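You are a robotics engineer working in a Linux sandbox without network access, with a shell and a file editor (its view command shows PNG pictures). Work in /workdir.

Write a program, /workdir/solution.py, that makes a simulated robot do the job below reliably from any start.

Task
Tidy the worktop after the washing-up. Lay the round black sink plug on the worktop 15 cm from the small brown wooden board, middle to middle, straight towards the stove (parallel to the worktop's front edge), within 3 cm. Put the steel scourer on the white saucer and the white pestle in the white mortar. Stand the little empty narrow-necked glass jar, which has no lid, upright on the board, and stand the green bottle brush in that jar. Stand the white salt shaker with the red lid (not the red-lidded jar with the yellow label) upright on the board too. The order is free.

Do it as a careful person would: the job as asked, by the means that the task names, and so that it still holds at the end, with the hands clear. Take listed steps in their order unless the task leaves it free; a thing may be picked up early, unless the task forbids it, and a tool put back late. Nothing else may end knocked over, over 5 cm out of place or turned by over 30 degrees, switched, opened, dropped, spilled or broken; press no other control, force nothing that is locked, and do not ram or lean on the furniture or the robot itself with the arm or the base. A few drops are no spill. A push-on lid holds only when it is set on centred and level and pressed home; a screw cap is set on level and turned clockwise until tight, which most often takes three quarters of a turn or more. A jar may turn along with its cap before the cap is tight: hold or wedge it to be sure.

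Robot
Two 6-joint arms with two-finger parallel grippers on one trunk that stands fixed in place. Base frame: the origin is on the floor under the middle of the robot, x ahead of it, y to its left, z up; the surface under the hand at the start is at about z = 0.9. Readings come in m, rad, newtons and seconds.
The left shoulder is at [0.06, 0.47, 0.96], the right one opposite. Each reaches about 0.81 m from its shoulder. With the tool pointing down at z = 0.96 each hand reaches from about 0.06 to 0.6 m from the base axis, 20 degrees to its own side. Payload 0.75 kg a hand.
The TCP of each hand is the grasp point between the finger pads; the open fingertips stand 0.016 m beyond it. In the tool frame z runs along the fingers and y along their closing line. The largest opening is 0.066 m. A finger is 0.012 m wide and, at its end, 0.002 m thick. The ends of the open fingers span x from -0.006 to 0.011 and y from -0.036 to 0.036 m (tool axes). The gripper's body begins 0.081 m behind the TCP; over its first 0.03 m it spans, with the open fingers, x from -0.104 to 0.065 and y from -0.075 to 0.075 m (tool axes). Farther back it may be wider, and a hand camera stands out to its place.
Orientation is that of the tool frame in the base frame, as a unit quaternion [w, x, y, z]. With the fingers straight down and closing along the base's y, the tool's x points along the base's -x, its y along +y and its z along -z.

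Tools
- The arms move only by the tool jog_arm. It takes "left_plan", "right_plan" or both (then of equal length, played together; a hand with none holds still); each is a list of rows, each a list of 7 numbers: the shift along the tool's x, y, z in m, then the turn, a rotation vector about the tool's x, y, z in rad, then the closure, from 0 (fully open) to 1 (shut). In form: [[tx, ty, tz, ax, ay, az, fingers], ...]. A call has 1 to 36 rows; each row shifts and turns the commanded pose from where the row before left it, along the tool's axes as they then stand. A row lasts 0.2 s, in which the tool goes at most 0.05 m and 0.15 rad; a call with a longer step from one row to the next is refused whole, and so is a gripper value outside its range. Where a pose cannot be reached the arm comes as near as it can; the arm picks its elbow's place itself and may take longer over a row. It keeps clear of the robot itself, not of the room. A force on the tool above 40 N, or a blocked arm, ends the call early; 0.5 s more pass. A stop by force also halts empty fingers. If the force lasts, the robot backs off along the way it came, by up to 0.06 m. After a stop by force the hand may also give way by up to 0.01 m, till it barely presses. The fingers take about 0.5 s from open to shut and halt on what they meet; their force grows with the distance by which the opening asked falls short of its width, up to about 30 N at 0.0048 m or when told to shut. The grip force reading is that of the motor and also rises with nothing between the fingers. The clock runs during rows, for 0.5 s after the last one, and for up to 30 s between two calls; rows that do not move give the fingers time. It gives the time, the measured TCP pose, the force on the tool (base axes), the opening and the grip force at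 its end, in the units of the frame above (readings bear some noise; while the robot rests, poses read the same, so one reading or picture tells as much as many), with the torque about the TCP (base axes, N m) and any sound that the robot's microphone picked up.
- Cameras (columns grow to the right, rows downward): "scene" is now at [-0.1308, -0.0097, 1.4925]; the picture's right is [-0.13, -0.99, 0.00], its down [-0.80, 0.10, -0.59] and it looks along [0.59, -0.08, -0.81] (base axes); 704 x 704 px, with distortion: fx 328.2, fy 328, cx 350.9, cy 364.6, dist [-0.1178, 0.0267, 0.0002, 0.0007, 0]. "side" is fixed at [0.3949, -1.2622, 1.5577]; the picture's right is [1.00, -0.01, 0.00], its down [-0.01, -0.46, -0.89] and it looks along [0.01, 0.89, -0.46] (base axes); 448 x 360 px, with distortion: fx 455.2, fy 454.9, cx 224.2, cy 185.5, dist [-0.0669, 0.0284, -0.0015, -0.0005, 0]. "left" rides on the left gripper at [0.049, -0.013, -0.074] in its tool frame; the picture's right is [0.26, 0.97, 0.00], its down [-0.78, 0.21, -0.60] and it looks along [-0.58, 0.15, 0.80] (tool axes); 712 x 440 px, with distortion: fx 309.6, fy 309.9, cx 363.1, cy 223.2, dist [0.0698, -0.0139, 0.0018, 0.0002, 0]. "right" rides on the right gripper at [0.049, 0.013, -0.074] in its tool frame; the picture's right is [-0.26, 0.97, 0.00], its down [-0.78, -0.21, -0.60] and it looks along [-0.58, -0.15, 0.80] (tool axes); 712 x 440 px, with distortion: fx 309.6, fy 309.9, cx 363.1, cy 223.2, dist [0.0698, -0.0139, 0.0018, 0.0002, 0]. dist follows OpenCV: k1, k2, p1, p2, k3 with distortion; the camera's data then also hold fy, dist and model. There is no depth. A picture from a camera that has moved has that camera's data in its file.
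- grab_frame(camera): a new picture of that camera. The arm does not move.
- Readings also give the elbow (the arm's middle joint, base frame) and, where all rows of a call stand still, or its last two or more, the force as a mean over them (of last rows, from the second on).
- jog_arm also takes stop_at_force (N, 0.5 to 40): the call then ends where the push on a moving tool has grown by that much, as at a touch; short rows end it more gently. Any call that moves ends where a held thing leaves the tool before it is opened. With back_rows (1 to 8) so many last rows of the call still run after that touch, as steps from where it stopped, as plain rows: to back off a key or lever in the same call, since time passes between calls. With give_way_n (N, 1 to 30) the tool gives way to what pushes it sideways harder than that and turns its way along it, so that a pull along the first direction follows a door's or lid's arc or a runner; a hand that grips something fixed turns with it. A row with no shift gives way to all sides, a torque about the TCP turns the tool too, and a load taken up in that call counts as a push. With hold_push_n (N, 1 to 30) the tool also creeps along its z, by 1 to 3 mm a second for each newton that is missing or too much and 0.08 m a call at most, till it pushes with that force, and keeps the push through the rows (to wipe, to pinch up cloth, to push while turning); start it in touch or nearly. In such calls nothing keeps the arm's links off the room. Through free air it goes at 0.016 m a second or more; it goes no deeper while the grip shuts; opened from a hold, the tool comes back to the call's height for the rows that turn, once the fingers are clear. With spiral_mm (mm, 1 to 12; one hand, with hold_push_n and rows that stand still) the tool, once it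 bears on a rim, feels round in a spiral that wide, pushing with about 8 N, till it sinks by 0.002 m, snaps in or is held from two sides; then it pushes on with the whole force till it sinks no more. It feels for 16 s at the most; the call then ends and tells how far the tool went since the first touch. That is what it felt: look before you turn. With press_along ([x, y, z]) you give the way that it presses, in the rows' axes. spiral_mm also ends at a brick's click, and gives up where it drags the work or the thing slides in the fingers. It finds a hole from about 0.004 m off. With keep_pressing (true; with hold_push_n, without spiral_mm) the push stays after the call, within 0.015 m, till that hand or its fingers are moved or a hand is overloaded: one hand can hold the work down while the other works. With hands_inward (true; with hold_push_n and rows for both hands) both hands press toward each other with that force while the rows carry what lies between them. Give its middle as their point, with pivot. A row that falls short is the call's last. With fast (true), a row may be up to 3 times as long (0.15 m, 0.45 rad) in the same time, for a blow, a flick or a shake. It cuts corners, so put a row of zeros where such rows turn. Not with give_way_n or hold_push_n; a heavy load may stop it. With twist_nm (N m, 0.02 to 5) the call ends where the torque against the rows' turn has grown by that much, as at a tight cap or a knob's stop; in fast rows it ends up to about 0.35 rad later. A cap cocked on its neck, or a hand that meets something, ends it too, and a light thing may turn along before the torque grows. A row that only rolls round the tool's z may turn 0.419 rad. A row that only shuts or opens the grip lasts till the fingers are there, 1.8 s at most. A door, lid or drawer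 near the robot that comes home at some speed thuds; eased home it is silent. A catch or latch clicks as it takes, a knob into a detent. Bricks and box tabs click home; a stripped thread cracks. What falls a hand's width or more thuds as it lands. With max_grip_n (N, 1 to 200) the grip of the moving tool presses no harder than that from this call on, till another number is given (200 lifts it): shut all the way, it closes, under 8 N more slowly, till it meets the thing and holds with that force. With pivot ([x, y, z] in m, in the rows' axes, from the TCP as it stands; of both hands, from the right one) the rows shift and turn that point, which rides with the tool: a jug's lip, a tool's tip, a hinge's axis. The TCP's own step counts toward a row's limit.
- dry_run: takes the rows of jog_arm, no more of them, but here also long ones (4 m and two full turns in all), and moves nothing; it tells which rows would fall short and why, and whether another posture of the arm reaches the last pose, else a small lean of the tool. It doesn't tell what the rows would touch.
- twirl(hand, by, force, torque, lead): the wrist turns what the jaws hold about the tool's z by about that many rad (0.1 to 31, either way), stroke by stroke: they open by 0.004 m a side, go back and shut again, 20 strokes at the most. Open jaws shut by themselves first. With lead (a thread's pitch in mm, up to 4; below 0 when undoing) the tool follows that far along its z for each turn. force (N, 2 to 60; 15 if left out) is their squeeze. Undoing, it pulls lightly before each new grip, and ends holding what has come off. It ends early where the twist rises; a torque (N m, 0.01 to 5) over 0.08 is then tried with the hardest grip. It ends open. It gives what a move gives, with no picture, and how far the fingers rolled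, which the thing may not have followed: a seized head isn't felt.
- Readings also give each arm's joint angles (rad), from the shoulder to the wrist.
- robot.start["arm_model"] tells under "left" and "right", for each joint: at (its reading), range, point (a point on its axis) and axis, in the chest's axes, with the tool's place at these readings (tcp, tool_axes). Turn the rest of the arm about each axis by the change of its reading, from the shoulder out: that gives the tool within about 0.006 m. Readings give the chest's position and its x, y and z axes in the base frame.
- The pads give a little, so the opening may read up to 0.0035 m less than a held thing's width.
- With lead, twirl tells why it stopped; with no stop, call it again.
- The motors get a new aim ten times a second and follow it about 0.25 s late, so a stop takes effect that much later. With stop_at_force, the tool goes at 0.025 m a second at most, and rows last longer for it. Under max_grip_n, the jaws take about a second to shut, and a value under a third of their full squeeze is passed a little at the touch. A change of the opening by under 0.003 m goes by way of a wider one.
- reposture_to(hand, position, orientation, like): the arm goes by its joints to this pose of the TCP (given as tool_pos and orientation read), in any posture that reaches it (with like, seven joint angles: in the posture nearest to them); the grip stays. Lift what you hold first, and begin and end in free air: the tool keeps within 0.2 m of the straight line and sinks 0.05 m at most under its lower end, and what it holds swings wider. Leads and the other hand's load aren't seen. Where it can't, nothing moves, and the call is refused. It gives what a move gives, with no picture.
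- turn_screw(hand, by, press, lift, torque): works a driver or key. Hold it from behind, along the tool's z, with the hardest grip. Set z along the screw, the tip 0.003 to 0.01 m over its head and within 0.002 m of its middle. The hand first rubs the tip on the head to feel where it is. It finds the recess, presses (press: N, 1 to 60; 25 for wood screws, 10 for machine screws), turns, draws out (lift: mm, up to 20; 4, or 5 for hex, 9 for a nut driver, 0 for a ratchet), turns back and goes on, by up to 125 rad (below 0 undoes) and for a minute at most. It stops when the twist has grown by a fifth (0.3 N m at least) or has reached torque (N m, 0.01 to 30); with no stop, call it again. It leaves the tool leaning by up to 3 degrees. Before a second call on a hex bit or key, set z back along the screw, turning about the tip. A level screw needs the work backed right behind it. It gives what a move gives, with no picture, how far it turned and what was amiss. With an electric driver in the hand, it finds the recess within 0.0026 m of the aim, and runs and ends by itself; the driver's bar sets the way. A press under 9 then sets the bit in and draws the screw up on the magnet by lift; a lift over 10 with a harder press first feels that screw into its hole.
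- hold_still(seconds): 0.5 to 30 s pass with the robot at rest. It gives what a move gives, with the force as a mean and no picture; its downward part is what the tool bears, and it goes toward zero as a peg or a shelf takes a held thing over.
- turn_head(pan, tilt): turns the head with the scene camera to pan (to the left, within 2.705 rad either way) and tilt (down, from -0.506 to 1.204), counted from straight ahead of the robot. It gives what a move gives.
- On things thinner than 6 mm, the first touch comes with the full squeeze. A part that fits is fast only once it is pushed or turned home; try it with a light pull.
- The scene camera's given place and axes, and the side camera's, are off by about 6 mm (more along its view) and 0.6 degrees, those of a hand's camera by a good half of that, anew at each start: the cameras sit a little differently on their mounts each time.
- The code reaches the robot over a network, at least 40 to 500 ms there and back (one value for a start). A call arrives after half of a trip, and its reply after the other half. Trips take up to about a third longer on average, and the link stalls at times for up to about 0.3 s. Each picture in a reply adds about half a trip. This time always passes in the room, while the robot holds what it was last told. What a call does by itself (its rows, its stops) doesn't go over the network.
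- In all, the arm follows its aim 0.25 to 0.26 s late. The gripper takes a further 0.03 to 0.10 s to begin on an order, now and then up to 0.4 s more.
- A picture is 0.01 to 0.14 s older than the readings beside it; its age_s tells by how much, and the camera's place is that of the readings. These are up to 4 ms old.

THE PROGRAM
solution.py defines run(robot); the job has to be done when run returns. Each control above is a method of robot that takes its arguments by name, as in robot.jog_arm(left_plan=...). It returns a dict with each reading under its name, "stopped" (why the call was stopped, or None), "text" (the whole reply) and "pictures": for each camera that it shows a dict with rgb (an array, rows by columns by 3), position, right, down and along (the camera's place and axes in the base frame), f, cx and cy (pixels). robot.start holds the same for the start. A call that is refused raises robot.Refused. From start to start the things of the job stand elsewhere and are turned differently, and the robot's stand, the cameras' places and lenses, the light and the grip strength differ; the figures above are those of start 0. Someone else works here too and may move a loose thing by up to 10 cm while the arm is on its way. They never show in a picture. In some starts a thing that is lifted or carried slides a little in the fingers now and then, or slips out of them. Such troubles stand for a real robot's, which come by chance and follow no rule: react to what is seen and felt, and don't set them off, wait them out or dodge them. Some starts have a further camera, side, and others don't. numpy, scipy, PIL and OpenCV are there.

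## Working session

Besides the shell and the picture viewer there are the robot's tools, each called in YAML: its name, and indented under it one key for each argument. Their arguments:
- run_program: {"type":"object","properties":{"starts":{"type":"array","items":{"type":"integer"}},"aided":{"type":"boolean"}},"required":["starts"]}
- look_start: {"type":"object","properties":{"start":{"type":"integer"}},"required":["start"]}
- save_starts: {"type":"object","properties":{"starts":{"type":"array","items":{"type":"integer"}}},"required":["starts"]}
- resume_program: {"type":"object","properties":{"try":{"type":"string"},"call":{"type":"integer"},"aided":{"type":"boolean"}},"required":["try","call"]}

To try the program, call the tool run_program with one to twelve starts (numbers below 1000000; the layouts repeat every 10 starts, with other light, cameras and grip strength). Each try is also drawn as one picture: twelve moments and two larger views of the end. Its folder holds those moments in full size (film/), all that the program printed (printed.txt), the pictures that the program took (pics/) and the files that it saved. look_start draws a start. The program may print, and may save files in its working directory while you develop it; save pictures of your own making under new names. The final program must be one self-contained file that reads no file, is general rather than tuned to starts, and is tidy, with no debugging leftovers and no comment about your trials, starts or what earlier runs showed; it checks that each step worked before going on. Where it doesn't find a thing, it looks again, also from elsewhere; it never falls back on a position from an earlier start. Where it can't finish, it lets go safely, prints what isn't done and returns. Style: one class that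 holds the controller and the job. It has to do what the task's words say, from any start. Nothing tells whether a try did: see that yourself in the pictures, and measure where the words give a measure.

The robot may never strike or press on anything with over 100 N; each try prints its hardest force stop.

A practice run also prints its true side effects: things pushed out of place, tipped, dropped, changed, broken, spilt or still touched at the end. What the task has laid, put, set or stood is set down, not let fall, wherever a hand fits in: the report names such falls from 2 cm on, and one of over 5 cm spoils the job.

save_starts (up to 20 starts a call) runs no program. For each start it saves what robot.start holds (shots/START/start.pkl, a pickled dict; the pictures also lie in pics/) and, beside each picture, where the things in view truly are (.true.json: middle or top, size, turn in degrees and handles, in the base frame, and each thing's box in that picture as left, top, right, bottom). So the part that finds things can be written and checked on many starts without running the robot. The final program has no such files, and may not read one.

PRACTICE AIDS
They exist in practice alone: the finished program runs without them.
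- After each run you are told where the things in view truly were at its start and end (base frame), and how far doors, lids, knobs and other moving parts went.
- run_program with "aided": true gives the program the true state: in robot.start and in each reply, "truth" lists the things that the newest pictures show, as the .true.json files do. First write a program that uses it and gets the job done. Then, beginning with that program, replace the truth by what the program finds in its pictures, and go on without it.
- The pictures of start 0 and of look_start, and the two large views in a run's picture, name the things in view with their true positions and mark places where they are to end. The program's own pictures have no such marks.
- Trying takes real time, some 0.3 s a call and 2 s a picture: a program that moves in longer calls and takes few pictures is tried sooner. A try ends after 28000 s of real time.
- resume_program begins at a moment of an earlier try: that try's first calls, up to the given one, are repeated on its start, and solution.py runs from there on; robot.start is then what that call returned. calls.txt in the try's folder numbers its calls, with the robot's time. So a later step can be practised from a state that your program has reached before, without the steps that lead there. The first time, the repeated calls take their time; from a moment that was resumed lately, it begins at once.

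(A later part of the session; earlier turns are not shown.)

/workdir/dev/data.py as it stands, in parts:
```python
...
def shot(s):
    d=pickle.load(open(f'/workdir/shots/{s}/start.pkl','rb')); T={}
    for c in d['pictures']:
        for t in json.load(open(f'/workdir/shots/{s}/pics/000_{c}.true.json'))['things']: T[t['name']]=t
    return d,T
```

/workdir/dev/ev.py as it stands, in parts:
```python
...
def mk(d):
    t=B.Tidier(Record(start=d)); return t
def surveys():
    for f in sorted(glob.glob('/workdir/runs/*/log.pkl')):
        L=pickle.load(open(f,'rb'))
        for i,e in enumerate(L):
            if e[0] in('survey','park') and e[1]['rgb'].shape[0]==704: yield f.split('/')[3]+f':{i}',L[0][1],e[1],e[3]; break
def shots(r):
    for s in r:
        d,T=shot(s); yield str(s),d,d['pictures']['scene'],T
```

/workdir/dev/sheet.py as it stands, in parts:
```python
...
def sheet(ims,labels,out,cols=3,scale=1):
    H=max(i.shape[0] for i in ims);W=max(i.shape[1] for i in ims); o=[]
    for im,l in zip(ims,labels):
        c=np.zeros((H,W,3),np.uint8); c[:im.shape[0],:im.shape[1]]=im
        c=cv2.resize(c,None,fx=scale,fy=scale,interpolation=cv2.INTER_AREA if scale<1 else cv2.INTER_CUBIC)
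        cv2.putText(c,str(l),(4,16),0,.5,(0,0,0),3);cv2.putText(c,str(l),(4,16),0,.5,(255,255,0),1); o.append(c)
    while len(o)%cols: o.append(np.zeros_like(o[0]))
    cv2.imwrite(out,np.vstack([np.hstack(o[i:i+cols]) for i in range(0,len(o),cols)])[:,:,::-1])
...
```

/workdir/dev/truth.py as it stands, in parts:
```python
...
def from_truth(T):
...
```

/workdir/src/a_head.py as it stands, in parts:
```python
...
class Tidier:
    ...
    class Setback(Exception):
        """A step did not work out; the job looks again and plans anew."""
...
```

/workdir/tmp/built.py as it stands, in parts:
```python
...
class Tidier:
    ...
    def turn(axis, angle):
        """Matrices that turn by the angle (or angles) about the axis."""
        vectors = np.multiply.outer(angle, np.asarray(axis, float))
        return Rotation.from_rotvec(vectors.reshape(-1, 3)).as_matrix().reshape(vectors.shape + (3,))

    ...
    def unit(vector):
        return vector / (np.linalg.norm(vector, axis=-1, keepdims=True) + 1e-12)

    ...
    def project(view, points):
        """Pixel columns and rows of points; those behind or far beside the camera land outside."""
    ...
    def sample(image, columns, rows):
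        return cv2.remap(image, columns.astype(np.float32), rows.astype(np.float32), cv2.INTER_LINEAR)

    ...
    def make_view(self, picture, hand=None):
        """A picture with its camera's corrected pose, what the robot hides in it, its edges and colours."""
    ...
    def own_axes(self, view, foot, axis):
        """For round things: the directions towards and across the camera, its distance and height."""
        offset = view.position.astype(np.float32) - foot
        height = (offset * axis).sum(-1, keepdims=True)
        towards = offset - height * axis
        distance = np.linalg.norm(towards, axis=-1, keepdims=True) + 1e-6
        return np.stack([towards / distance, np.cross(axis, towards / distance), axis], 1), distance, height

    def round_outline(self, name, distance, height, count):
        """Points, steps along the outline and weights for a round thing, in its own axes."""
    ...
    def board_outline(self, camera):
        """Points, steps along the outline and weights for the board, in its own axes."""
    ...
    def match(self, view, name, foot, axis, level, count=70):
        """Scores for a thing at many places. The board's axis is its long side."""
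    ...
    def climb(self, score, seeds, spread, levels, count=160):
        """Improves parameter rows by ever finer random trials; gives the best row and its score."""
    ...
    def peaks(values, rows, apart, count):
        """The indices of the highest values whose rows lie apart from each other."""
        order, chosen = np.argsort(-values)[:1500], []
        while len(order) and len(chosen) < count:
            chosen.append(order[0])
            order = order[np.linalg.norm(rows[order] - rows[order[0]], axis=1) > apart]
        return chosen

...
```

```bash
cd /workdir && cat src/d_plan.py dev/build.py dev/truth.py dev/ev.py dev/data.py
```

```text
    # ------------------------------------------------------------------ planning

    def targets(self, name):
        """The places where the foot of a thing may go, and the height to bring it in at."""
        if name in ("scourer", "pestle", "brush"):
            host = self.things[self.HOSTS[name]]
            floor, rim = self.FLOORS[self.HOSTS[name]], self.PROFILES[self.HOSTS[name]][-1][1]
            return [host.foot + floor * self.UP], rim - floor + 0.025
        board = self.things["board"]
        if name == "plug":
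            return [board.foot + self.PLUG_DISTANCE * self.along_edge], 0.03
        lengthwise = 0.043 * board.long_side * (1 if name == "shaker" else -1)
        sideways = np.cross(self.UP, board.long_side)
        return [board.foot + self.BOARD[2] * self.UP + lengthwise + offset * sideways
                for offset in (0, -0.016, 0.016)], 0.03

    def strain(self, angles, gap):
        """The cost of a series of poses: little room, a stretched arm, a wrist near its dead point."""
        least = gap.min(-1)
        cost = ((np.maximum(0.03 - least, 0) / 0.015) ** 2 + 2 * np.maximum(0.85 - angles[..., 2].min(-1), 0)
                + 5 * np.maximum(0.22 - np.abs(angles[..., 4]).min(-1), 0))
        return np.where((least < -0.002) | (np.ptp(angles[..., 3], axis=-1) > 0.9), np.inf, cost)

    def grasps(self, hand, name):
        """The ways in which this hand can take the thing, the best first."""
        thing, grip = self.things[name], self.GRIPS[name]
        least, best, most = grip.tilts
        tilts = np.arange(least, most + 0.01, 0.1)
        point, depth = thing.foot + grip.height * thing.axis, grip.depth
        if thing.axis[2] > 0.7:
            tilt, swing = map(np.ravel, np.meshgrid(tilts, np.arange(-0.8, 0.81, 0.2)))
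            axes = self.axes(self.bearing(hand, point) + swing, tilt)
        else:
            tilt, swing = map(np.ravel, np.meshgrid(tilts[tilts > 0.95], (-0.2, -0.1, 0, 0.1, 0.2)))
            axes = self.turn(thing.axis, swing) @ self.axes(np.arctan2(*thing.axis[1::-1]), tilt - np.pi / 2)
            depth, swing = max(0.0175 - (point[2] - self.WORKTOP), 0), 4 * swing
        position = point - depth * axes[..., 2]
        way = position[:, None] - np.linspace(0, self.STANDOFF, 5)[:, None] * axes[:, None, :, 2]
        way = np.concatenate([way, position[:, None] + self.LIFT * self.UP], 1)
        way_axes = np.broadcast_to(axes[:, None], way.shape + (3,))
        cost = self.strain(*self.survey_poses(hand, way, way_axes, grip.opening, skip=[name]))
        cost += np.abs(tilt - best) + np.abs(swing)
        return [Record(cost=cost[i], tilt=tilt[i], position=position[i], axes=axes[i],
                       load=Record(name=name, foot=axes[i].T @ (thing.foot - position[i]), axis=axes[i].T @ thing.axis))
                for i in np.argsort(cost) if np.isfinite(cost[i])]

    def upright_axes(self, load, heading):
        """The tool axes that hold the load upright."""
        axes = self.axes(heading, np.arctan2(-load.axis[0], -load.axis[2]))
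        return axes @ self.turn((0, 0, 1), np.arcsin(load.axis[1]) * (load.axis[0] < -0.5))

    def placing(self, hand, load, feet, height):
        """The best way for this hand to set its load down at one of the places, or None."""
        name = load.name
        which, swing = map(np.ravel, np.meshgrid(range(len(feet)), np.arange(-0.8, 0.81, 0.2)))
        foot = np.array(feet)[which]
        axes = self.upright_axes(load, self.bearing(hand, foot) + swing)
        position = foot - axes @ load.foot
        down = position[:, None] + np.linspace(0, height, 4)[:, None] * self.UP
        away = position[:, None] - np.linspace(0, self.RETREAT, 4)[:, None] * axes[:, None, :, 2]
        way_axes = np.broadcast_to(axes[:, None], down.shape + (3,))
        grip = self.GRIPS[name]
        host = [self.HOSTS[name]] if name == "scourer" else []
        first = self.survey_poses(hand, down, way_axes, grip.width, skip=[name, *host])
        second = self.survey_poses(hand, away, way_axes, self.release_opening(name), skip=[name, *host])
        cost = self.strain(*(np.concatenate(pair, 1) for pair in zip(first, second)))
        cost += np.abs(swing) + 0.1 * (which > 0)
        balls = self.load_balls(load)
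        room = self.gap_to_things(position[:, None] + balls[:, :3] @ np.swapaxes(axes, 1, 2), balls[:, 3],
                                  [name, "board", self.HOSTS.get(name)])
        cost[room < 0.006] = np.inf
        i = cost.argmin()
        if np.isfinite(cost[i]):
            return Record(cost=cost[i], foot=foot[i], position=position[i], axes=axes[i], height=height)
        return None

    def release_opening(self, name):
        return min(self.GRIPS[name].width + 0.04, self.FULL_OPENING)

    def carry_plan(self, name, feet, height):
        """The best way for one hand to take the thing to one of the places, or None."""
        best = None
        for hand in self.hands.values():
            tried = set()
            for grasp in self.grasps(hand, name):
                if grasp.tilt in tried or (best and grasp.cost > best.cost):
                    continue
                tried.add(grasp.tilt)
                place = self.placing(hand, grasp.load, feet, height)
                if place and (best is None or grasp.cost + place.cost < best.cost):
                    best = Record(cost=grasp.cost + place.cost, name=name, hand=hand, grasp=grasp, place=place,
                                  final=True)
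        return best

    def cost_after(self, plan, name):
        """What it would cost to bring a thing home once the plan has been carried out."""
        was = self.things[plan.name]
        self.things[plan.name] = Record(foot=plan.place.foot, axis=self.UP)
        onward = self.carry_plan(name, *self.targets(name))
        self.things[plan.name] = was
        return onward.cost if onward else np.inf

    def free_spots(self, name):
        """Free places on the worktop between the two arms, the roomiest first."""
        spots = np.array([(self.front + x, y, self.WORKTOP) for x in np.arange(0.08, 0.29, 0.04)
                          for y in np.arange(-0.16, 0.161, 0.04)])
        room = self.gap_to_things(spots[:, None] + 0.005 * self.UP, self.GRIPS[name].width / 2, [name])
        spots, room = spots[room > 0.025], room[room > 0.025]
        return spots[np.argsort(np.abs(spots[:, 1]) - 3 * np.minimum(room, 0.07))[:10]]

    def plan_for(self, name):
        """How to bring a thing home, or else to where the other hand can take it over."""
        feet, height = self.targets(name)
        plans = [plan for plan in (self.carry_plan(name, [foot], height) for foot in feet) if plan]
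        for plan in plans:
            plan.rank = plan.cost + 0.1 * (plan is not plans[0])
            partner = {"jar": "shaker", "shaker": "jar"}.get(name)
            if partner in self.things and not self.is_home(partner):
                plan.rank += min(self.cost_after(plan, partner), 20)
        if name != "brush" and min((plan.cost for plan in plans), default=np.inf) > 5:
            for spot in self.free_spots(name):
                plan = self.carry_plan(name, [spot], 0.03)
                if plan and np.linalg.norm(spot - self.things[name].foot) > 0.04:
                    plan.final = False
                    plan.rank = plan.cost + self.cost_after(plan, name) + 3
                    plans.append(plan)
        return min((plan for plan in plans if np.isfinite(plan.rank)), key=lambda plan: plan.rank, default=None)

    def next_plan(self, names):
        """The first of the things that can be moved with room to spare, or else the easiest."""
        plans = []
        for name in names:
            plan = self.plan_for(name)
            if plan and plan.cost < 2.5:
                return plan
            plans += [plan] if plan else []
        return min(plans, key=lambda plan: plan.cost, default=None)

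    def is_home(self, name):
        thing = self.things.get(name)
        host = self.things.get(self.HOSTS.get(name, "board"))
        if thing is None or host is None:
            return False
        offset = thing.foot - host.foot
        if name == "plug":
            return np.linalg.norm((offset - self.PLUG_DISTANCE * self.along_edge)[:2]) < 0.02
        if name in self.HOSTS:
            return np.linalg.norm(offset[:2]) < {"scourer": 0.035, "pestle": 0.05, "brush": 0.025}[name]
        reach = np.abs([offset @ host.long_side, offset @ np.cross(self.UP, host.long_side)])
        return thing.axis[2] > 0.95 and (reach < self.BOARD[:2] / 2 - 0.02).all()

import glob,sys
def text(): return ''.join(open(f).read() for f in sorted(glob.glob('/workdir/src/*.py')))
def load():
    open('/workdir/tmp/built.py','w').write(text()); sys.path.insert(0,'/workdir/tmp'); import built; return built
import numpy as np
from types import SimpleNamespace as Record
NAMES={'plug':'sink plug','scourer':'steel scourer','pestle':'pestle','jar':'bottle brush jar','shaker':'salt shaker','brush':'bottle brush','saucer':'saucer','mortar':'mortar','board':'small wooden board'}
UP=np.array([0,0,1.])
def from_truth(T):
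    o={}
    for k,n in NAMES.items():
        t=T.get(n)
        if not t: continue
        c=np.array(t['centre']); h=t['size'][2]
        ax=UP
        if k in('brush','pestle','jar','shaker') and t['tilt']>45:
            y=np.radians(t['yaw']); ax=np.array([np.sin(y),-np.cos(y),0])
        o[k]=Record(foot=c-ax*h/2,axis=ax,tilt=t['tilt'],yaw=t['yaw'])
        if k=='brush' and t['tilt']>45: o[k].foot[2]=.9045
        if k=='board':
            y=np.radians(t['yaw']+90); o[k].long_side=np.array([np.cos(y),np.sin(y),0])
    w=T.get('worktop beside the sink')
    if w:
        w=np.array(w['top']); o['kettle']=Record(foot=w+[.088,-.465,0],axis=UP); o['spice jar']=Record(foot=w+[.30,-.015,0],axis=UP)
    return o,w[0]-.15
import sys,time,glob; sys.path.insert(0,'/workdir/dev')
from geo import *; from data import shot; from truth import *; import build; from sheet import sheet
B=build.load()
def mk(d):
    t=B.Tidier(Record(start=d)); return t
def surveys():
    for f in sorted(glob.glob('/workdir/runs/*/log.pkl')):
        L=pickle.load(open(f,'rb'))
        for i,e in enumerate(L):
            if e[0] in('survey','park') and e[1]['rgb'].shape[0]==704: yield f.split('/')[3]+f':{i}',L[0][1],e[1],e[3]; break
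def shots(r):
    for s in r:
        d,T=shot(s); yield str(s),d,d['pictures']['scene'],T
import pickle,json
def shot(s):
    d=pickle.load(open(f'/workdir/shots/{s}/start.pkl','rb')); T={}
    for c in d['pictures']:
        for t in json.load(open(f'/workdir/shots/{s}/pics/000_{c}.true.json'))['things']: T[t['name']]=t
    return d,T
```

```bash
cd /workdir && cat dev/aided.py dev/geo.py dev/sheet.py; python3 -c "
import sys; sys.path.insert(0,'dev')
from data import shot
d,T=shot(0)
for k,v in T.items(): print(k,v)
print(d.keys())
"
```

```text
import sys,pickle,time,traceback; sys.path.insert(0,'/workdir/dev')
from geo import *; from truth import *; import build, manh
B=build.load()
class A(B.Tidier):
    def __init__(s,robot):
        s.log=[]; s.T={}; s.note(robot.start); super().__init__(robot); s.log.append(('start',robot.start,None,dict(s.T)))
    def note(s,r):
        for t in r.get('truth') or []: s.T[t['name']]=t
    def call(s,c,**k):
        r=super().call(c,**k); s.note(r); return r
    def snap(s,cam,tag):
        c=s.call('grab_frame',camera=cam)['pictures'][cam]
        c['camera']=cam; c['loads']={h.side:(dict(vars(h.load)) if h.load else None) for h in s.hands.values()}
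        s.log.append((tag,c,{k:v for k,v in s.reading.items() if k not in('text','pictures','truth')},dict(s.T))); return c
    def survey(s):
        s.snap('scene','survey'); s.things,s.front=from_truth(s.T)
    def examine(s,hand,name):
        s.snap(hand.side,'examine '+name); s.things[name]=from_truth(s.T)[0][name]
    def inspect_load(s,hand):
        n=hand.load.name; s.snap(hand.side,'load '+n); t=s.T[NAMES[n]]; p,R=s.pose(hand)
        print(f"   t={s.reading['t']} {n} w={s.width(hand)} F={s.reading[hand.side+'_gripper_force']} centre in tool",(R.T@(t['centre']-p)*1000).round(1),'z',t['centre'][2],'tilt',t['tilt'],t['yaw'],'f',s.reading[hand.side+'_force'])
    def aim_brush(s,hand,place):
        L=s.hands['left']; s.set_fingers(L,.066)
        s.watch(L,place.foot+[0,0,.1],.22,best=.8); s.snap('left','insert'); s.snap('scene','insert'); print(s.reading['right_joint angles'])
        return np.zeros(3)
    def calib(s,h):
        s.watch(h,s.things['board'].foot+[0,0,.012],.36); c=s.snap(h.side,'calib')
        S,ln,n,m=manh.segs(c); R=s.read_pose(h)[1]; k=(S[:,1]+S[:,3]<240)|(np.abs(S[:,0]+S[:,2]-720)<200)
        an=np.radians(np.arange(-10,10,.1)); e=np.abs(np.einsum('gij,nj->gni',s.turn(R[:,2],an),n[k])).min(2)
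        a=an[(np.exp(-.5*(e/.015)**2)*np.minimum(ln[k],80)).sum(1).argmax()]; h.twist=s.turn(s.UP,a); print(h.side,'roll',np.degrees(a))
        s.watch(h,s.things['board'].foot+[0,0,.012],.33,best=.9); c=s.snap(h.side,'calib')
        s.watch(h,np.array([s.front+.35,s.things['board'].foot[1]+.1,.95]),.38,best=.5); c=s.snap(h.side,'back')
        s.park(h)
    def job(s):
        s.things,s.front=from_truth(s.T); s.things.pop('kettle'); 
        for h in s.hands.values(): s.park(h)
        s.call('turn_head',pan=0.05,tilt=.8); s.survey()
        for h in s.hands.values(): s.calib(h)
        for i in range(9):
            s.survey()
            todo=[n for n in s.ORDER if not s.is_home(n)]
            if not todo: break
            if len(todo)>1 and 'brush' in todo: todo.remove('brush')
            p=s.next_plan(todo)
            if p is None: print('no plan',todo); break
            print(p.name,p.hand.side,'final',p.final,'tilt %.2f'%p.grasp.tilt,'t',s.reading['t'])
            try:
                s.pick(p.hand,p.name,p.grasp); s.put(p.hand,p.place)
            except s.Setback as e:
                print('SETBACK',e); s.set_fingers(p.hand,.066); p.hand.load=None; s.shift(p.hand,-.06*s.pose(p.hand)[1][:,2])
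            for h in s.hands.values(): s.park(h)
            t=s.T[NAMES[p.name]]; print('   -> off',((t['centre']-p.place.foot)*1000).round(),'tilt',t['tilt'])
            if p.name=='brush': s.survey(); break
def run(robot):
    a=A(robot)
    try: a.job()
    finally: pickle.dump(a.log,open('log.pkl','wb'))
def collect(robot):
    s=A(robot)
    try:
        s.things,s.front=from_truth(s.T); s.things.pop('kettle')
        for h in s.hands.values(): s.park(h)
        s.call('turn_head',pan=0.05,tilt=.8); s.survey()
        for h in s.hands.values(): s.calib(h)
        for h,names in((s.hands['left'],['scourer','pestle','shaker','jar']),(s.hands['right'],['plug','brush'])):
            for n in names:
                G=s.grasps(h,n)
                if not G or G[0].cost>3: print('skip',n); continue
                g=G[0]
                try:
                    s.set_fingers(h,s.GRIPS[n].opening); s.travel(h,g.position-.1*g.axes[:,2],g.axes); s.examine(h,n)
                    s.shift(h,.06*g.axes[:,2],.02); s.examine(h,n); s.shift(h,-.06*g.axes[:,2],.03)
                except s.Setback as e: print(n,e)
            s.park(h)
    finally: pickle.dump(s.log,open('log.pkl','wb'))
import numpy as np, cv2, pickle
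from scipy.spatial.transform import Rotation as Rot
np.set_printoptions(precision=4,suppress=True,linewidth=200)
def camR(c): 
    R=np.array([c['right'],c['down'],c['along']],float); U,_,V=np.linalg.svd(R); return U@V
def proj(c,P,R=None,t=None):
    R=camR(c) if R is None else R; t=np.array(c['position']) if t is None else t
    Q=(np.asarray(P)-t)@R.T; x=Q[...,0]/Q[...,2]; y=Q[...,1]/Q[...,2]; k1,k2,p1,p2,k3=c['dist']; r=x*x+y*y; g=1+k1*r+k2*r*r+k3*r**3
    return np.stack([c['f']*(x*g+2*p1*x*y+p2*(r+2*x*x))+c['cx'],c['fy']*(y*g+p1*(r+2*y*y)+2*p2*x*y)+c['cy']],-1)
def rays(c,uv):
    K=np.array([[c['f'],0,c['cx']],[0,c['fy'],c['cy']],[0,0,1]])
    n=cv2.undistortPointsIter(np.asarray(uv,float).reshape(-1,1,2),K,np.array(c['dist'],float),None,None,(3,30,1e-8)).reshape(-1,2)
    return np.c_[n,np.ones(len(n))]@camR(c)
def circ(c,r,z,n=60):
    a=np.linspace(0,2*np.pi,n); return np.c_[c[0]+r*np.cos(a),c[1]+r*np.sin(a),np.full(n,z)]
def wires(T):
    o=[]
    for k,rings in {'sink plug':[(.025,.902)],'saucer':[(.075,.92)],'mortar':[(.06,.967)],'pestle':[(.016,.915),(.01,1.015)],'bottle brush jar':[(.0215,.9),(.013,.992)],'salt shaker':[(.024,.9),(.025,1.015)],'steel scourer':[(.03,.915)]}.items():
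        if k in T: o+=[circ(T[k]['centre'],r,z) for r,z in rings]
    if 'small wooden board' in T:
        b=np.array(T['small wooden board']['centre']); C=np.array([[-1,-1],[1,-1],[1,1],[-1,1],[-1,-1]])*[.085,.06]+b[:2]
        o.append(np.vstack([np.c_[np.linspace(C[i],C[i+1],10),np.full(10,.912)] for i in range(4)]))
    if 'bottle brush' in T:
        b=np.array(T['bottle brush']['centre']); o.append(np.linspace(b-[0,.095,0],b+[0,.095,0],10))
    return o
def draw(c,W,im=None,R=None,t=None,col=(0,255,0)):
    im=c['rgb'].copy() if im is None else im
    RR=camR(c) if R is None else R
    for w in W:
        Q=(w-np.array(c['position']))@RR.T
        if (Q[:,2]<.02).any() or (np.abs(Q[:,:2]/Q[:,2:])>1.7).any(): continue
        cv2.polylines(im,[np.int32(proj(c,w,R,t)*16)],False,col,1,cv2.LINE_AA,4)
    return im
import pickle,sys,cv2,numpy as np
def sheet(ims,labels,out,cols=3,scale=1):
    H=max(i.shape[0] for i in ims);W=max(i.shape[1] for i in ims); o=[]
    for im,l in zip(ims,labels):
        c=np.zeros((H,W,3),np.uint8); c[:im.shape[0],:im.shape[1]]=im
        c=cv2.resize(c,None,fx=scale,fy=scale,interpolation=cv2.INTER_AREA if scale<1 else cv2.INTER_CUBIC)
        cv2.putText(c,str(l),(4,16),0,.5,(0,0,0),3);cv2.putText(c,str(l),(4,16),0,.5,(255,255,0),1); o.append(c)
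    while len(o)%cols: o.append(np.zeros_like(o[0]))
    cv2.imwrite(out,np.vstack([np.hstack(o[i:i+cols]) for i in range(0,len(o),cols)])[:,:,::-1])
if __name__=='__main__':
    L=pickle.load(open(sys.argv[1]+'/log.pkl','rb'))
    if len(sys.argv)==2:
        for i,e in enumerate(L): print(i,e[0],e[1]['rgb'].shape if 'rgb' in e[1] else '',e[3].get('pestle',{}).get('tilt'))
    else:
        idx=[int(x) for x in sys.argv[2].split(',')]
        sheet([L[i][1]['rgb'] for i in idx],[f'{i} {L[i][0]}' for i in idx],'tmp/s.png',int(sys.argv[3]),float(sys.argv[4]))
sink plug {'name': 'sink plug', 'centre': [0.306, 0.024, 0.912], 'size': [0.05, 0.05, 0.024], 'yaw': -10.0, 'tilt': 0, 'foot_top_z': [0.9, 0.924], 'box': [184, 176, 200, 186]}
worktop beside the sink {'name': 'worktop beside the sink', 'top': [0.39, -0.07, 0.9], 'size': [0.68, 0.24], 'yaw': -90.0}
steel scourer {'name': 'steel scourer', 'centre': [0.462, -0.029, 0.915], 'size': [0.064, 0.056, 0.03], 'yaw': 158.0, 'tilt': 10, 'foot_top_z': [0.893, 0.936], 'box': [231, 180, 252, 191]}
saucer {'name': 'saucer', 'centre': [0.361, 0.176, 0.91], 'size': [0.15, 0.15, 0.02], 'yaw': -157.0, 'tilt': 0, 'foot_top_z': [0.9, 0.92], 'box': [188, 151, 232, 169]}
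pestle {'name': 'pestle', 'centre': [0.594, -0.138, 0.962], 'size': [0.032, 0.032, 0.125], 'yaw': -110.0, 'tilt': 0, 'foot_top_z': [0.9, 1.025], 'box': [287, 169, 296, 191]}
mortar {'name': 'mortar', 'centre': [0.567, 0.239, 0.933], 'size': [0.12, 0.12, 0.067], 'yaw': 128.0, 'tilt': 0, 'foot_top_z': [0.9, 0.967], 'box': [251, 133, 285, 160]}
bottle brush jar {'name': 'bottle brush jar', 'centre': [0.645, -0.201, 0.946], 'size': [0.043, 0.043, 0.092], 'yaw': -115.0, 'tilt': 0, 'foot_top_z': [0.9, 0.992], 'box': [303, 188, 321, 224]}
small wooden board {'name': 'small wooden board', 'centre': [0.398, -0.204, 0.906], 'size': [0.12, 0.17, 0.012], 'yaw': -90.0, 'tilt': 0, 'foot_top_z': [0.9, 0.912], 'box': [189, 207, 227, 233]}
bottle brush {'name': 'bottle brush', 'centre': [0.339, -0.44, 0.907], 'size': [0.017, 0.016, 0.19], 'yaw': 0.0, 'tilt': 89, 'foot_top_z': [0.896, 0.917], 'box': [190, 249, 200, 305]}
soap bottle {'name': 'soap bottle', 'top': [0.645, -0.201, 0.905], 'size': [0.028, 0.028], 'yaw': -115.0}
salt shaker {'name': 'salt shaker', 'centre': [0.595, -0.079, 0.956], 'size': [0.048, 0.048, 0.112], 'yaw': -88.0, 'tilt': 0, 'foot_top_z': [0.9, 1.012], 'box': [279, 172, 297, 191]}
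salt shaker lid {'name': 'salt shaker lid', 'centre': [0.595, -0.079, 1.004], 'size': [0.05, 0.049, 0.022], 'yaw': -88.0, 'tilt': 0, 'foot_top_z': [0.993, 1.015], 'box': [280, 160, 298, 174]}
kettle lid {'name': 'kettle lid', 'centre': [0.475, -0.539, 1.143], 'handles': [[0.488, -0.523, 1.167]], 'moves': 'turns', 'axis': [0.79, -0.62, 0.0], 'pivot': [0.431, -0.595, 1.144], 'now': -0.0, 'shut_open': [0.0, 82.0], 'box': [225, 185, 305, 226]}
electric kettle {'name': 'electric kettle', 'centre': [0.457, -0.562, 1.036], 'size': [0.226, 0.157, 0.24], 'yaw': -128.0, 'tilt': 0, 'foot_top_z': [0.916, 1.156], 'box': [214, 186, 304, 325]}
pint glass {'name': 'pint glass', 'centre': [0.505, 0.575, 0.804], 'size': [0.08, 0.076, 0.135], 'yaw': -90.0, 'tilt': 0, 'foot_top_z': [0.736, 0.872], 'box': [236, 127, 255, 138]}
kettle base {'name': 'kettle base', 'centre': [0.478, -0.535, 0.911], 'size': [0.183, 0.183, 0.023], 'yaw': -128.0, 'tilt': 0, 'foot_top_z': [0.9, 0.923], 'box': [216, 286, 305, 336]}
dict_keys(['stopped', 'text', 't', 'left_tool_pos', 'left_orientation', 'left_force', 'left_moment', 'left_width', 'left_gripper_force', 'left_joint angles', 'left_elbow', 'right_tool_pos', 'right_orientation', 'right_force', 'right_moment', 'right_width', 'right_gripper_force', 'right_joint angles', 'right_elbow', 'chest position', 'chest axes', 'head pan, tilt', 'pictures', 'arm_model'])
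```

View /workdir/start0/pics/000_scene.png

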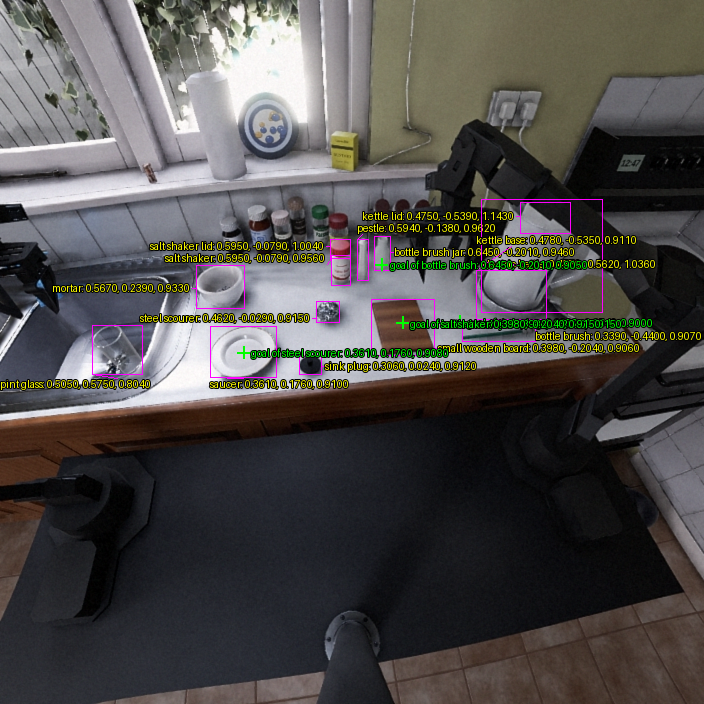

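```bash
cd /workdir && cat > dev/t1.py <<'E'
from ev import *
ims=[];lab=[]
for n,d,c,T in surveys():
    ims.append(c['rgb'][200:520]); lab.append(n+' f=%d'%c['f'])
sheet(ims,lab,'tmp/s.png',2,1.2)
E
python3 dev/t1.py
```

```text
(no output)
```

View /workdir/tmp/s.png

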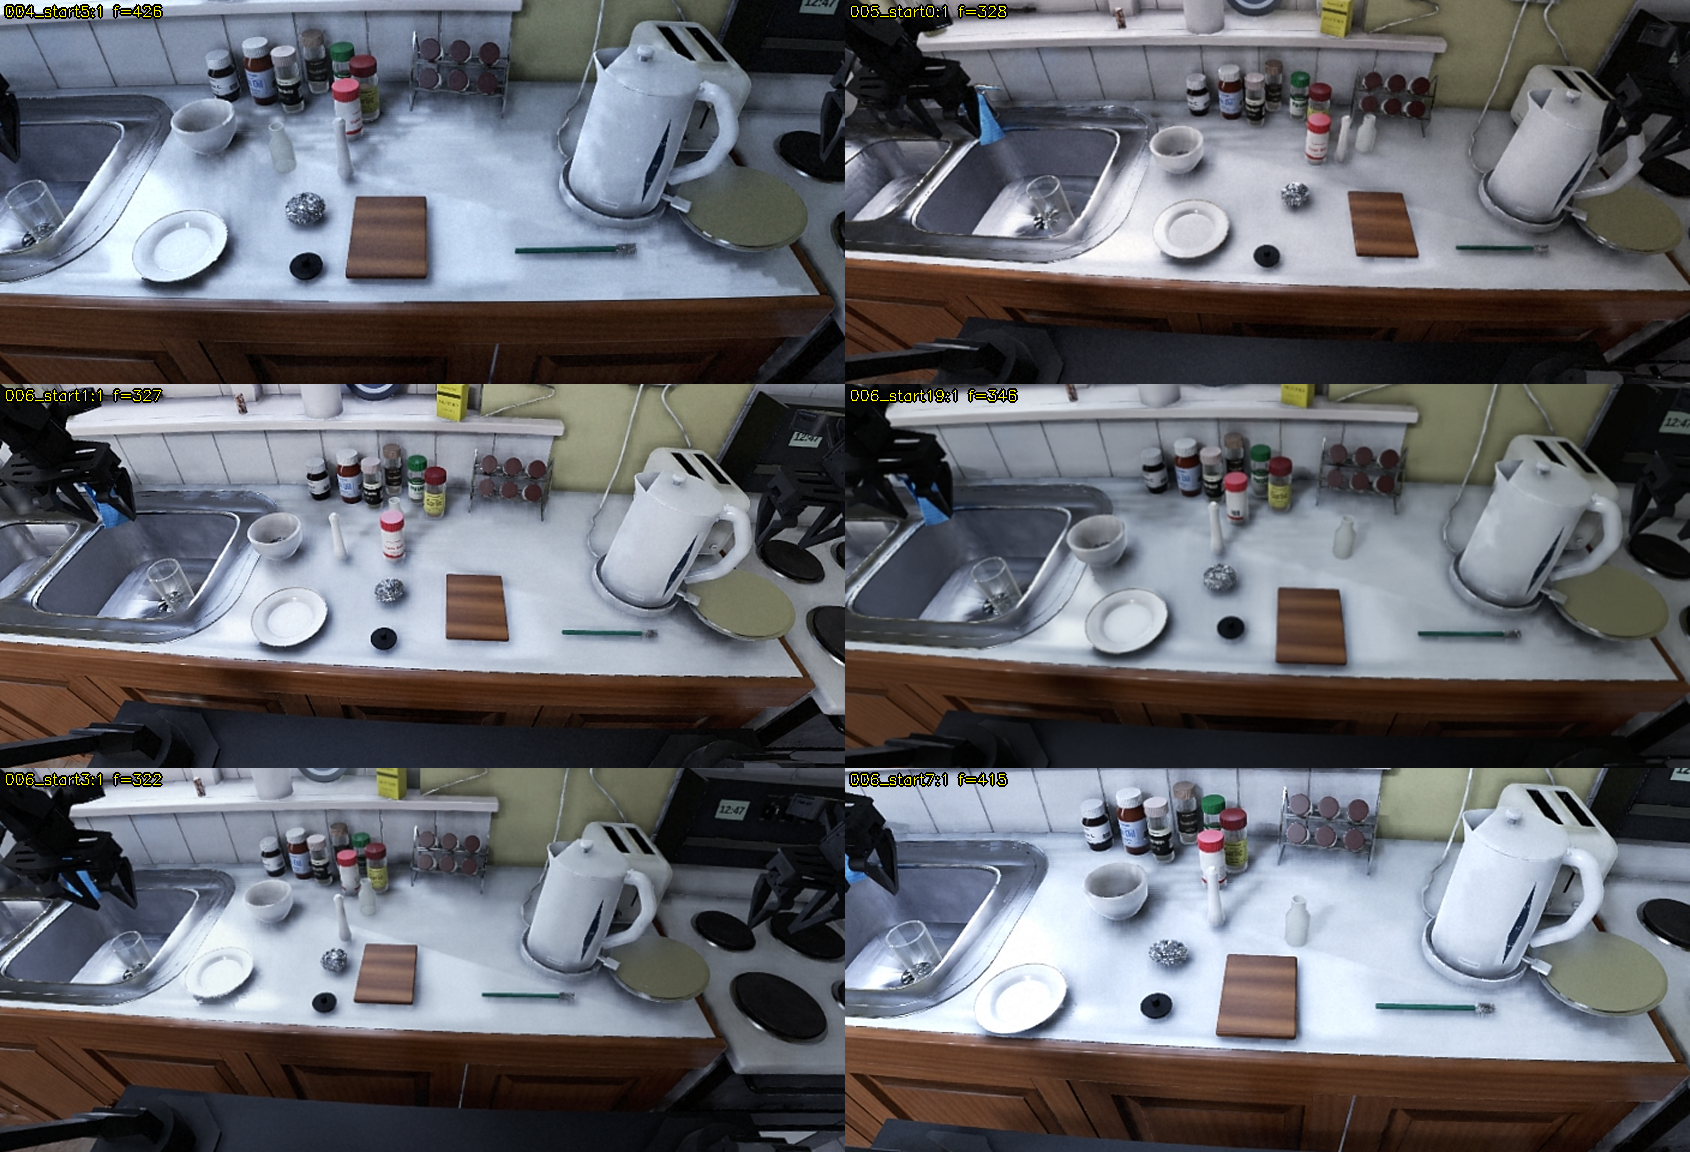

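```bash
cd /workdir && cat > src/c_wfind.py <<'E'
    # ------------------------------------------------------------------ finding things

    def height_of(self, name):
        return 0.0 if name == "board" else self.PROFILES[name][-1][1]

    def as_row(self, name, thing):
        """A thing as six numbers: its middle and its axis (the board's long side)."""
        axis = thing.long_side if name == "board" else thing.axis
        return np.r_[thing.foot + axis * self.height_of(name) / 2, axis]

    def as_thing(self, name, row):
        axis = self.unit(row[3:])
        if name == "board":
            return Record(foot=row[:3], axis=self.UP, long_side=axis * (1 if axis[0] > 0 else -1))
        return Record(foot=row[:3] - axis * self.height_of(name) / 2, axis=axis)

    def rate(self, view, name, rows, level, count=70):
        axis = self.unit(rows[:, 3:])
        return self.match(view, name, rows[:, :3] - axis * self.height_of(name) / 2, axis, level, count)

    def grid(self, name, spots, lying=False):
        """Rows for a thing that rests on each of the spots; lying things and the board in every direction."""
        if name == "board":
            angles, lift = np.arange(0, np.pi, 0.13), 0.0
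        elif lying:
            angles, lift = np.arange(0, 2 * np.pi, 0.1), self.GRIPS[name].width / 2
        else:
            return np.c_[spots + self.height_of(name) / 2 * self.UP, np.tile(self.UP, (len(spots), 1))]
        axes = np.c_[np.cos(angles), np.sin(angles), 0 * angles]
        return np.c_[np.repeat(spots + lift * self.UP, len(axes), axis=0), np.tile(axes, (len(spots), 1))]

    def outline_points(self, name, thing, margin=0.0):
        """Points whose hull is the thing."""
        if name == "board":
            frame = np.array([thing.long_side, np.cross(self.UP, thing.long_side), self.UP])
            signs = np.array([(x, y, z) for x in (-0.5, 0.5) for y in (-0.5, 0.5) for z in (0, 1)])
            return thing.foot + signs * (self.BOARD + (2 * margin, 2 * margin, 0)) @ frame
        ring = self.turn(thing.axis, np.arange(16) * np.pi / 8) @ self.unit(np.cross(thing.axis, (0.3, 1, 0.1)))
        return np.vstack([thing.foot + level * thing.axis + (radius + margin) * ring
                          for radius, level in self.PROFILES[name]])

    def search(self, view, name, rows, step, count=4):
        """The best matches of a thing near the rows, as (score, row), the best first."""
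        values = self.rate(view, name, rows, 1, 50)
        turning = 0.04 * (abs(rows[0, 5]) < 0.5)
        found = []
        for i in self.peaks(values, rows * (1, 1, 1, 0.03, 0.03, 0.03), 0.025, count):
            if values[i] > 0.45 * values.max():
                row, score = self.climb(lambda trials, level: self.rate(view, name, trials, level), rows[i],
                                        (0.6 * step, 0.6 * step, 0, turning, turning, 0), (1, 0, 0, 0), 60)
                found.append((score, row))
        return sorted(found, key=lambda pair: -pair[0])

    def find_front_edge(self, view):
        """Measures where the white worktop meets its wooden front."""
        x, y = np.meshgrid(np.arange(0.14, 0.42, 0.001), np.arange(-0.6, 0.31, 0.015))
        pixels = self.project(view, np.stack([x, y, 0 * x + self.WORKTOP], -1))
        white = self.sample(view.maps["white"] - view.maps["brown"], *pixels)
        rise = cv2.filter2D(white, -1, np.repeat([[-0.125, 0.125]], 8, axis=1))
        edge, y = x[0, rise.argmax(1)][rise.max(1) > 0.8], y[rise.max(1) > 0.8, 0]
        if len(y) < 15:
            raise self.Setback("the worktop's front edge is not in view")
        pairs = self.random.integers(len(y), size=(200, 2))
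        slopes = np.diff(edge[pairs])[:, 0] / (np.diff(y[pairs])[:, 0] + 1e-9)
        misses = np.abs(edge - edge[pairs[:, :1]] - slopes[:, None] * (y - y[pairs[:, :1]]))
        close = misses[np.minimum(misses, 0.004).sum(1).argmin()] < 0.004
        slope, self.front = np.polyfit(y[close], edge[close], 1)
        self.along_edge = -self.unit(np.array([slope, 1.0, 0.0]))

E
cat > dev/t2.py <<'E'
from ev import *
import itertools
src=itertools.chain(surveys(),shots(range(0,int(sys.argv[1]))))
names=sys.argv[2].split(',')
for n,d,c,T in src:
    t=mk(d); v=t.make_view(c); th,fr=from_truth(T)
    try: t.find_front_edge(v)
    except t.Setback: t.front=fr
    s=f'{n:14s} fr {1000*(t.front-fr):3.0f} {np.degrees(t.along_edge[0]):4.1f}|'
    for name in names:
        step={'board':.014,'brush':.012,'kettle':.012,'saucer':.008,'mortar':.008}.get(name,.006)
        x,y=np.meshgrid(np.arange(t.front+.02,t.front+.5,step),np.arange(-.62,.55,step))
        t0=time.time()
        rows=t.grid(name,np.c_[x.ravel(),y.ravel(),0*x.ravel()+.9],name=='brush')
        F=t.search(v,name,rows,step)
        if name not in th: s+=f' {name[:4]} hidden {F[0][0]:.2f}|'; continue
        tr=t.as_row(name,th[name])
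        good=[f for f in F if np.linalg.norm((f[1]-tr)[:2])<.03]; bad=[f for f in F if np.linalg.norm((f[1]-tr)[:2])>=.03]
        s+=f' {name[:4]} '+(f'{good[0][0]:.2f} {1000*(good[0][1]-tr)[0]:3.0f} {1000*(good[0][1]-tr)[1]:3.0f}' if good else '---- --- ---')+(f' /{bad[0][0]:.2f}' if bad else ' /    ')+('!' if bad and(not good or bad[0][0]>good[0][0]) else ' ')+f'{time.time()-t0:.1f}s|'
    print(s,flush=True)
E
python3 dev/t2.py 0 board,plug,scourer,saucer,mortar;python3 dev/t2.py 0 "shaker,pestle,jar,spice jar,kettle,brush"
```

```text
004_start5:1   fr  22  0.3| boar 1.05  18   2 /0.50 0.1s| plug 0.97  16   4 /     0.0s| scou 0.82  27   7 /1.19!0.1s| sauc 0.77  12   5 /0.46 0.1s| mort ---- --- --- /0.60!0.1s|
005_start0:1   fr  12  0.5| boar 0.95   7   5 /     0.1s| plug 0.92   3   2 /     0.0s| scou 0.76 -20   2 /0.91!0.1s| sauc 0.59   1   2 /0.39 0.1s| mort 0.69   2   3 /0.51 0.1s|
006_start1:1   fr   7  0.4| boar 1.02   1   2 /     0.1s| plug 0.97  -1  -0 /     0.0s| scou 1.11   0  -0 /1.04 0.1s| sauc 0.74  -2  -1 /0.43 0.1s| mort 0.72  -1   0 /0.48 0.1s|
006_start19:1  fr   6  0.6| boar 1.06   1  -1 /0.42 0.1s| plug 0.96  -1   1 /     0.0s| scou 0.84 -21  -5 /1.00!0.1s| sauc 0.78  -7   2 /0.49 0.1s| mort 0.66  -1   6 /0.47 0.1s|
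006_start3:1   fr   4  0.3| boar 0.94  -5   0 /0.38 0.1s| plug 1.00  -6  -0 /     0.0s| scou 0.93  -5   0 /0.95!0.1s| sauc 0.51  -9  -1 /0.47 0.1s| mort 0.49  -4  -1 /0.42 0.1s|
006_start7:1   fr   2  0.1| boar 0.90  -4   1 /     0.1s| plug 0.98  -6   2 /     0.0s| scou 0.88  -6   3 /1.09!0.1s| sauc 0.68  -7  -1 /0.44 0.1s| mort 0.61  -8   1 /0.41 0.1s|
004_start5:1   fr  22  0.3| shak 0.56  28   5 /0.35 0.0s| pest ---- --- --- /0.57!0.1s| jar 0.47  25   8 /0.33 0.1s| spic ---- --- --- /0.34!0.0s| kett ---- --- --- /0.55!0.0s| brus 1.02  20  -2 /0.87 1.0s|
005_start0:1   fr  12  0.5| shak 0.65   3   5 /     0.0s| pest 0.77   3   6 /0.55 0.1s| jar 0.64   4   5 /     0.1s| spic ---- --- --- /0.04!0.1s| kett 0.60   5  18 /0.52 0.0s| brus 0.87   7   4 /0.81 1.1s|
006_start1:1   fr   7  0.4| shak 0.47  -2   2 /0.23 0.0s| pest ---- --- --- /0.57!0.1s| jar ---- --- --- /0.16!0.1s| spic 0.71  27  -0 /     0.0s| kett 0.57  -5  15 /0.42 0.0s| brus 1.00   2   2 /0.86 1.0s|
006_start19:1  fr   6  0.6| shak 0.60   4   3 /0.33 0.0s| pest ---- --- --- /0.55!0.1s| jar 0.52   8  -1 /     0.1s| spic ---- --- --- /0.62!0.0s| kett 0.54  18  -3 /0.40 0.0s| brus 0.96   5  -6 /0.55 1.0s|
006_start3:1   fr   4  0.3| shak 0.68  -9   1 /     0.0s| pest 0.67  -7   1 /0.58 0.1s| jar 0.49  -6   1 /0.19 0.1s| spic 0.56  24  -1 /     0.0s| kett 0.49  -6  15 /0.32 0.0s| brus 0.91  -1   2 /0.52 1.1s|
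006_start7:1   fr   2  0.1| shak 0.57  -8   2 /     0.0s| pest ---- --- --- /0.60!0.1s| jar 0.52  -6   4 /     0.1s| spic 0.59  21  -1 /     0.0s| kett 0.50 -12  15 /0.46 0.0s| brus 0.99  -4   5 /0.87 1.2s|
```

```bash
cd /workdir && cat >> dev/ev.py <<'E'
def outline(t,v,name,thing,im,col=(0,255,0),k=1,off=(0,0)):
    foot=np.float32(thing.foot)[None]
    if name=='board':
        ax=np.float32(thing.long_side)[None]; fr=np.float32(np.stack([ax,np.cross(UP,ax),0*ax+UP],1)); P,S,W=t.board_outline(np.einsum("nij,nj->ni", fr, v.position - foot))
    else:
        fr,d,h=t.own_axes(v,foot,np.float32(thing.axis)[None]); P,S,W=t.round_outline(name,d,h,70)
    P=(foot[:,None]+P@fr)[0]; u,w=t.project(v,P)
    for a,b,c in zip(u,w,W[0]):
        if c>0.25 and abs(a)<5000 and abs(b)<5000: cv2.circle(im,(int(((a-off[0]+.5)*k-.5)*16),int(((b-off[1]+.5)*k-.5)*16)),14,col,-1,cv2.LINE_AA,4)
    return (np.array([u.mean(),w.min()])-off)*k
def worktop_crop(t,v,front):
    u,w=t.project(v,np.array([[front-.02,.5,.9],[front-.02,-.6,.9],[front+.5,.4,1.04],[front+.5,-.5,1.04]]))
    return max(int(u.min()),0),max(int(w.min()),0),min(int(u.max()),704),min(int(w.max()),704)
E
cat > dev/t3.py <<'E'
from ev import *
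import itertools
names=sys.argv[1].split(','); ims=[];lab=[]
for n,d,c,T in surveys():
    t=mk(d); v=t.make_view(c); th,fr=from_truth(T); t.find_front_edge(v)
    x0,y0,x1,y1=worktop_crop(t,v,t.front); k=900/(x1-x0); im=cv2.resize(c['rgb'][y0:y1,x0:x1],None,fx=k,fy=k,interpolation=cv2.INTER_CUBIC)
    for name,col in zip(names,[(0,200,0),(255,0,0),(0,0,255)]):
        step=.006
        x,y=np.meshgrid(np.arange(t.front+.02,t.front+.5,step),np.arange(-.62,.55,step))
        rows=t.grid(name,np.c_[x.ravel(),y.ravel(),0*x.ravel()+.9],name=='brush')
        for sc,r in t.search(v,name,rows,step)[:3]:
            p=outline(t,v,name,t.as_thing(name,r),im,col,k,(x0,y0)); cv2.putText(im,'%.2f'%sc,tuple(int(a) for a in p),0,.45,col,1)
    ims.append(im);lab.append(n)
sheet(ims,lab,'tmp/s.png',2,1)
E
python3 dev/t3.py pestle,scourer,mortar
```

```text
(no output)
```

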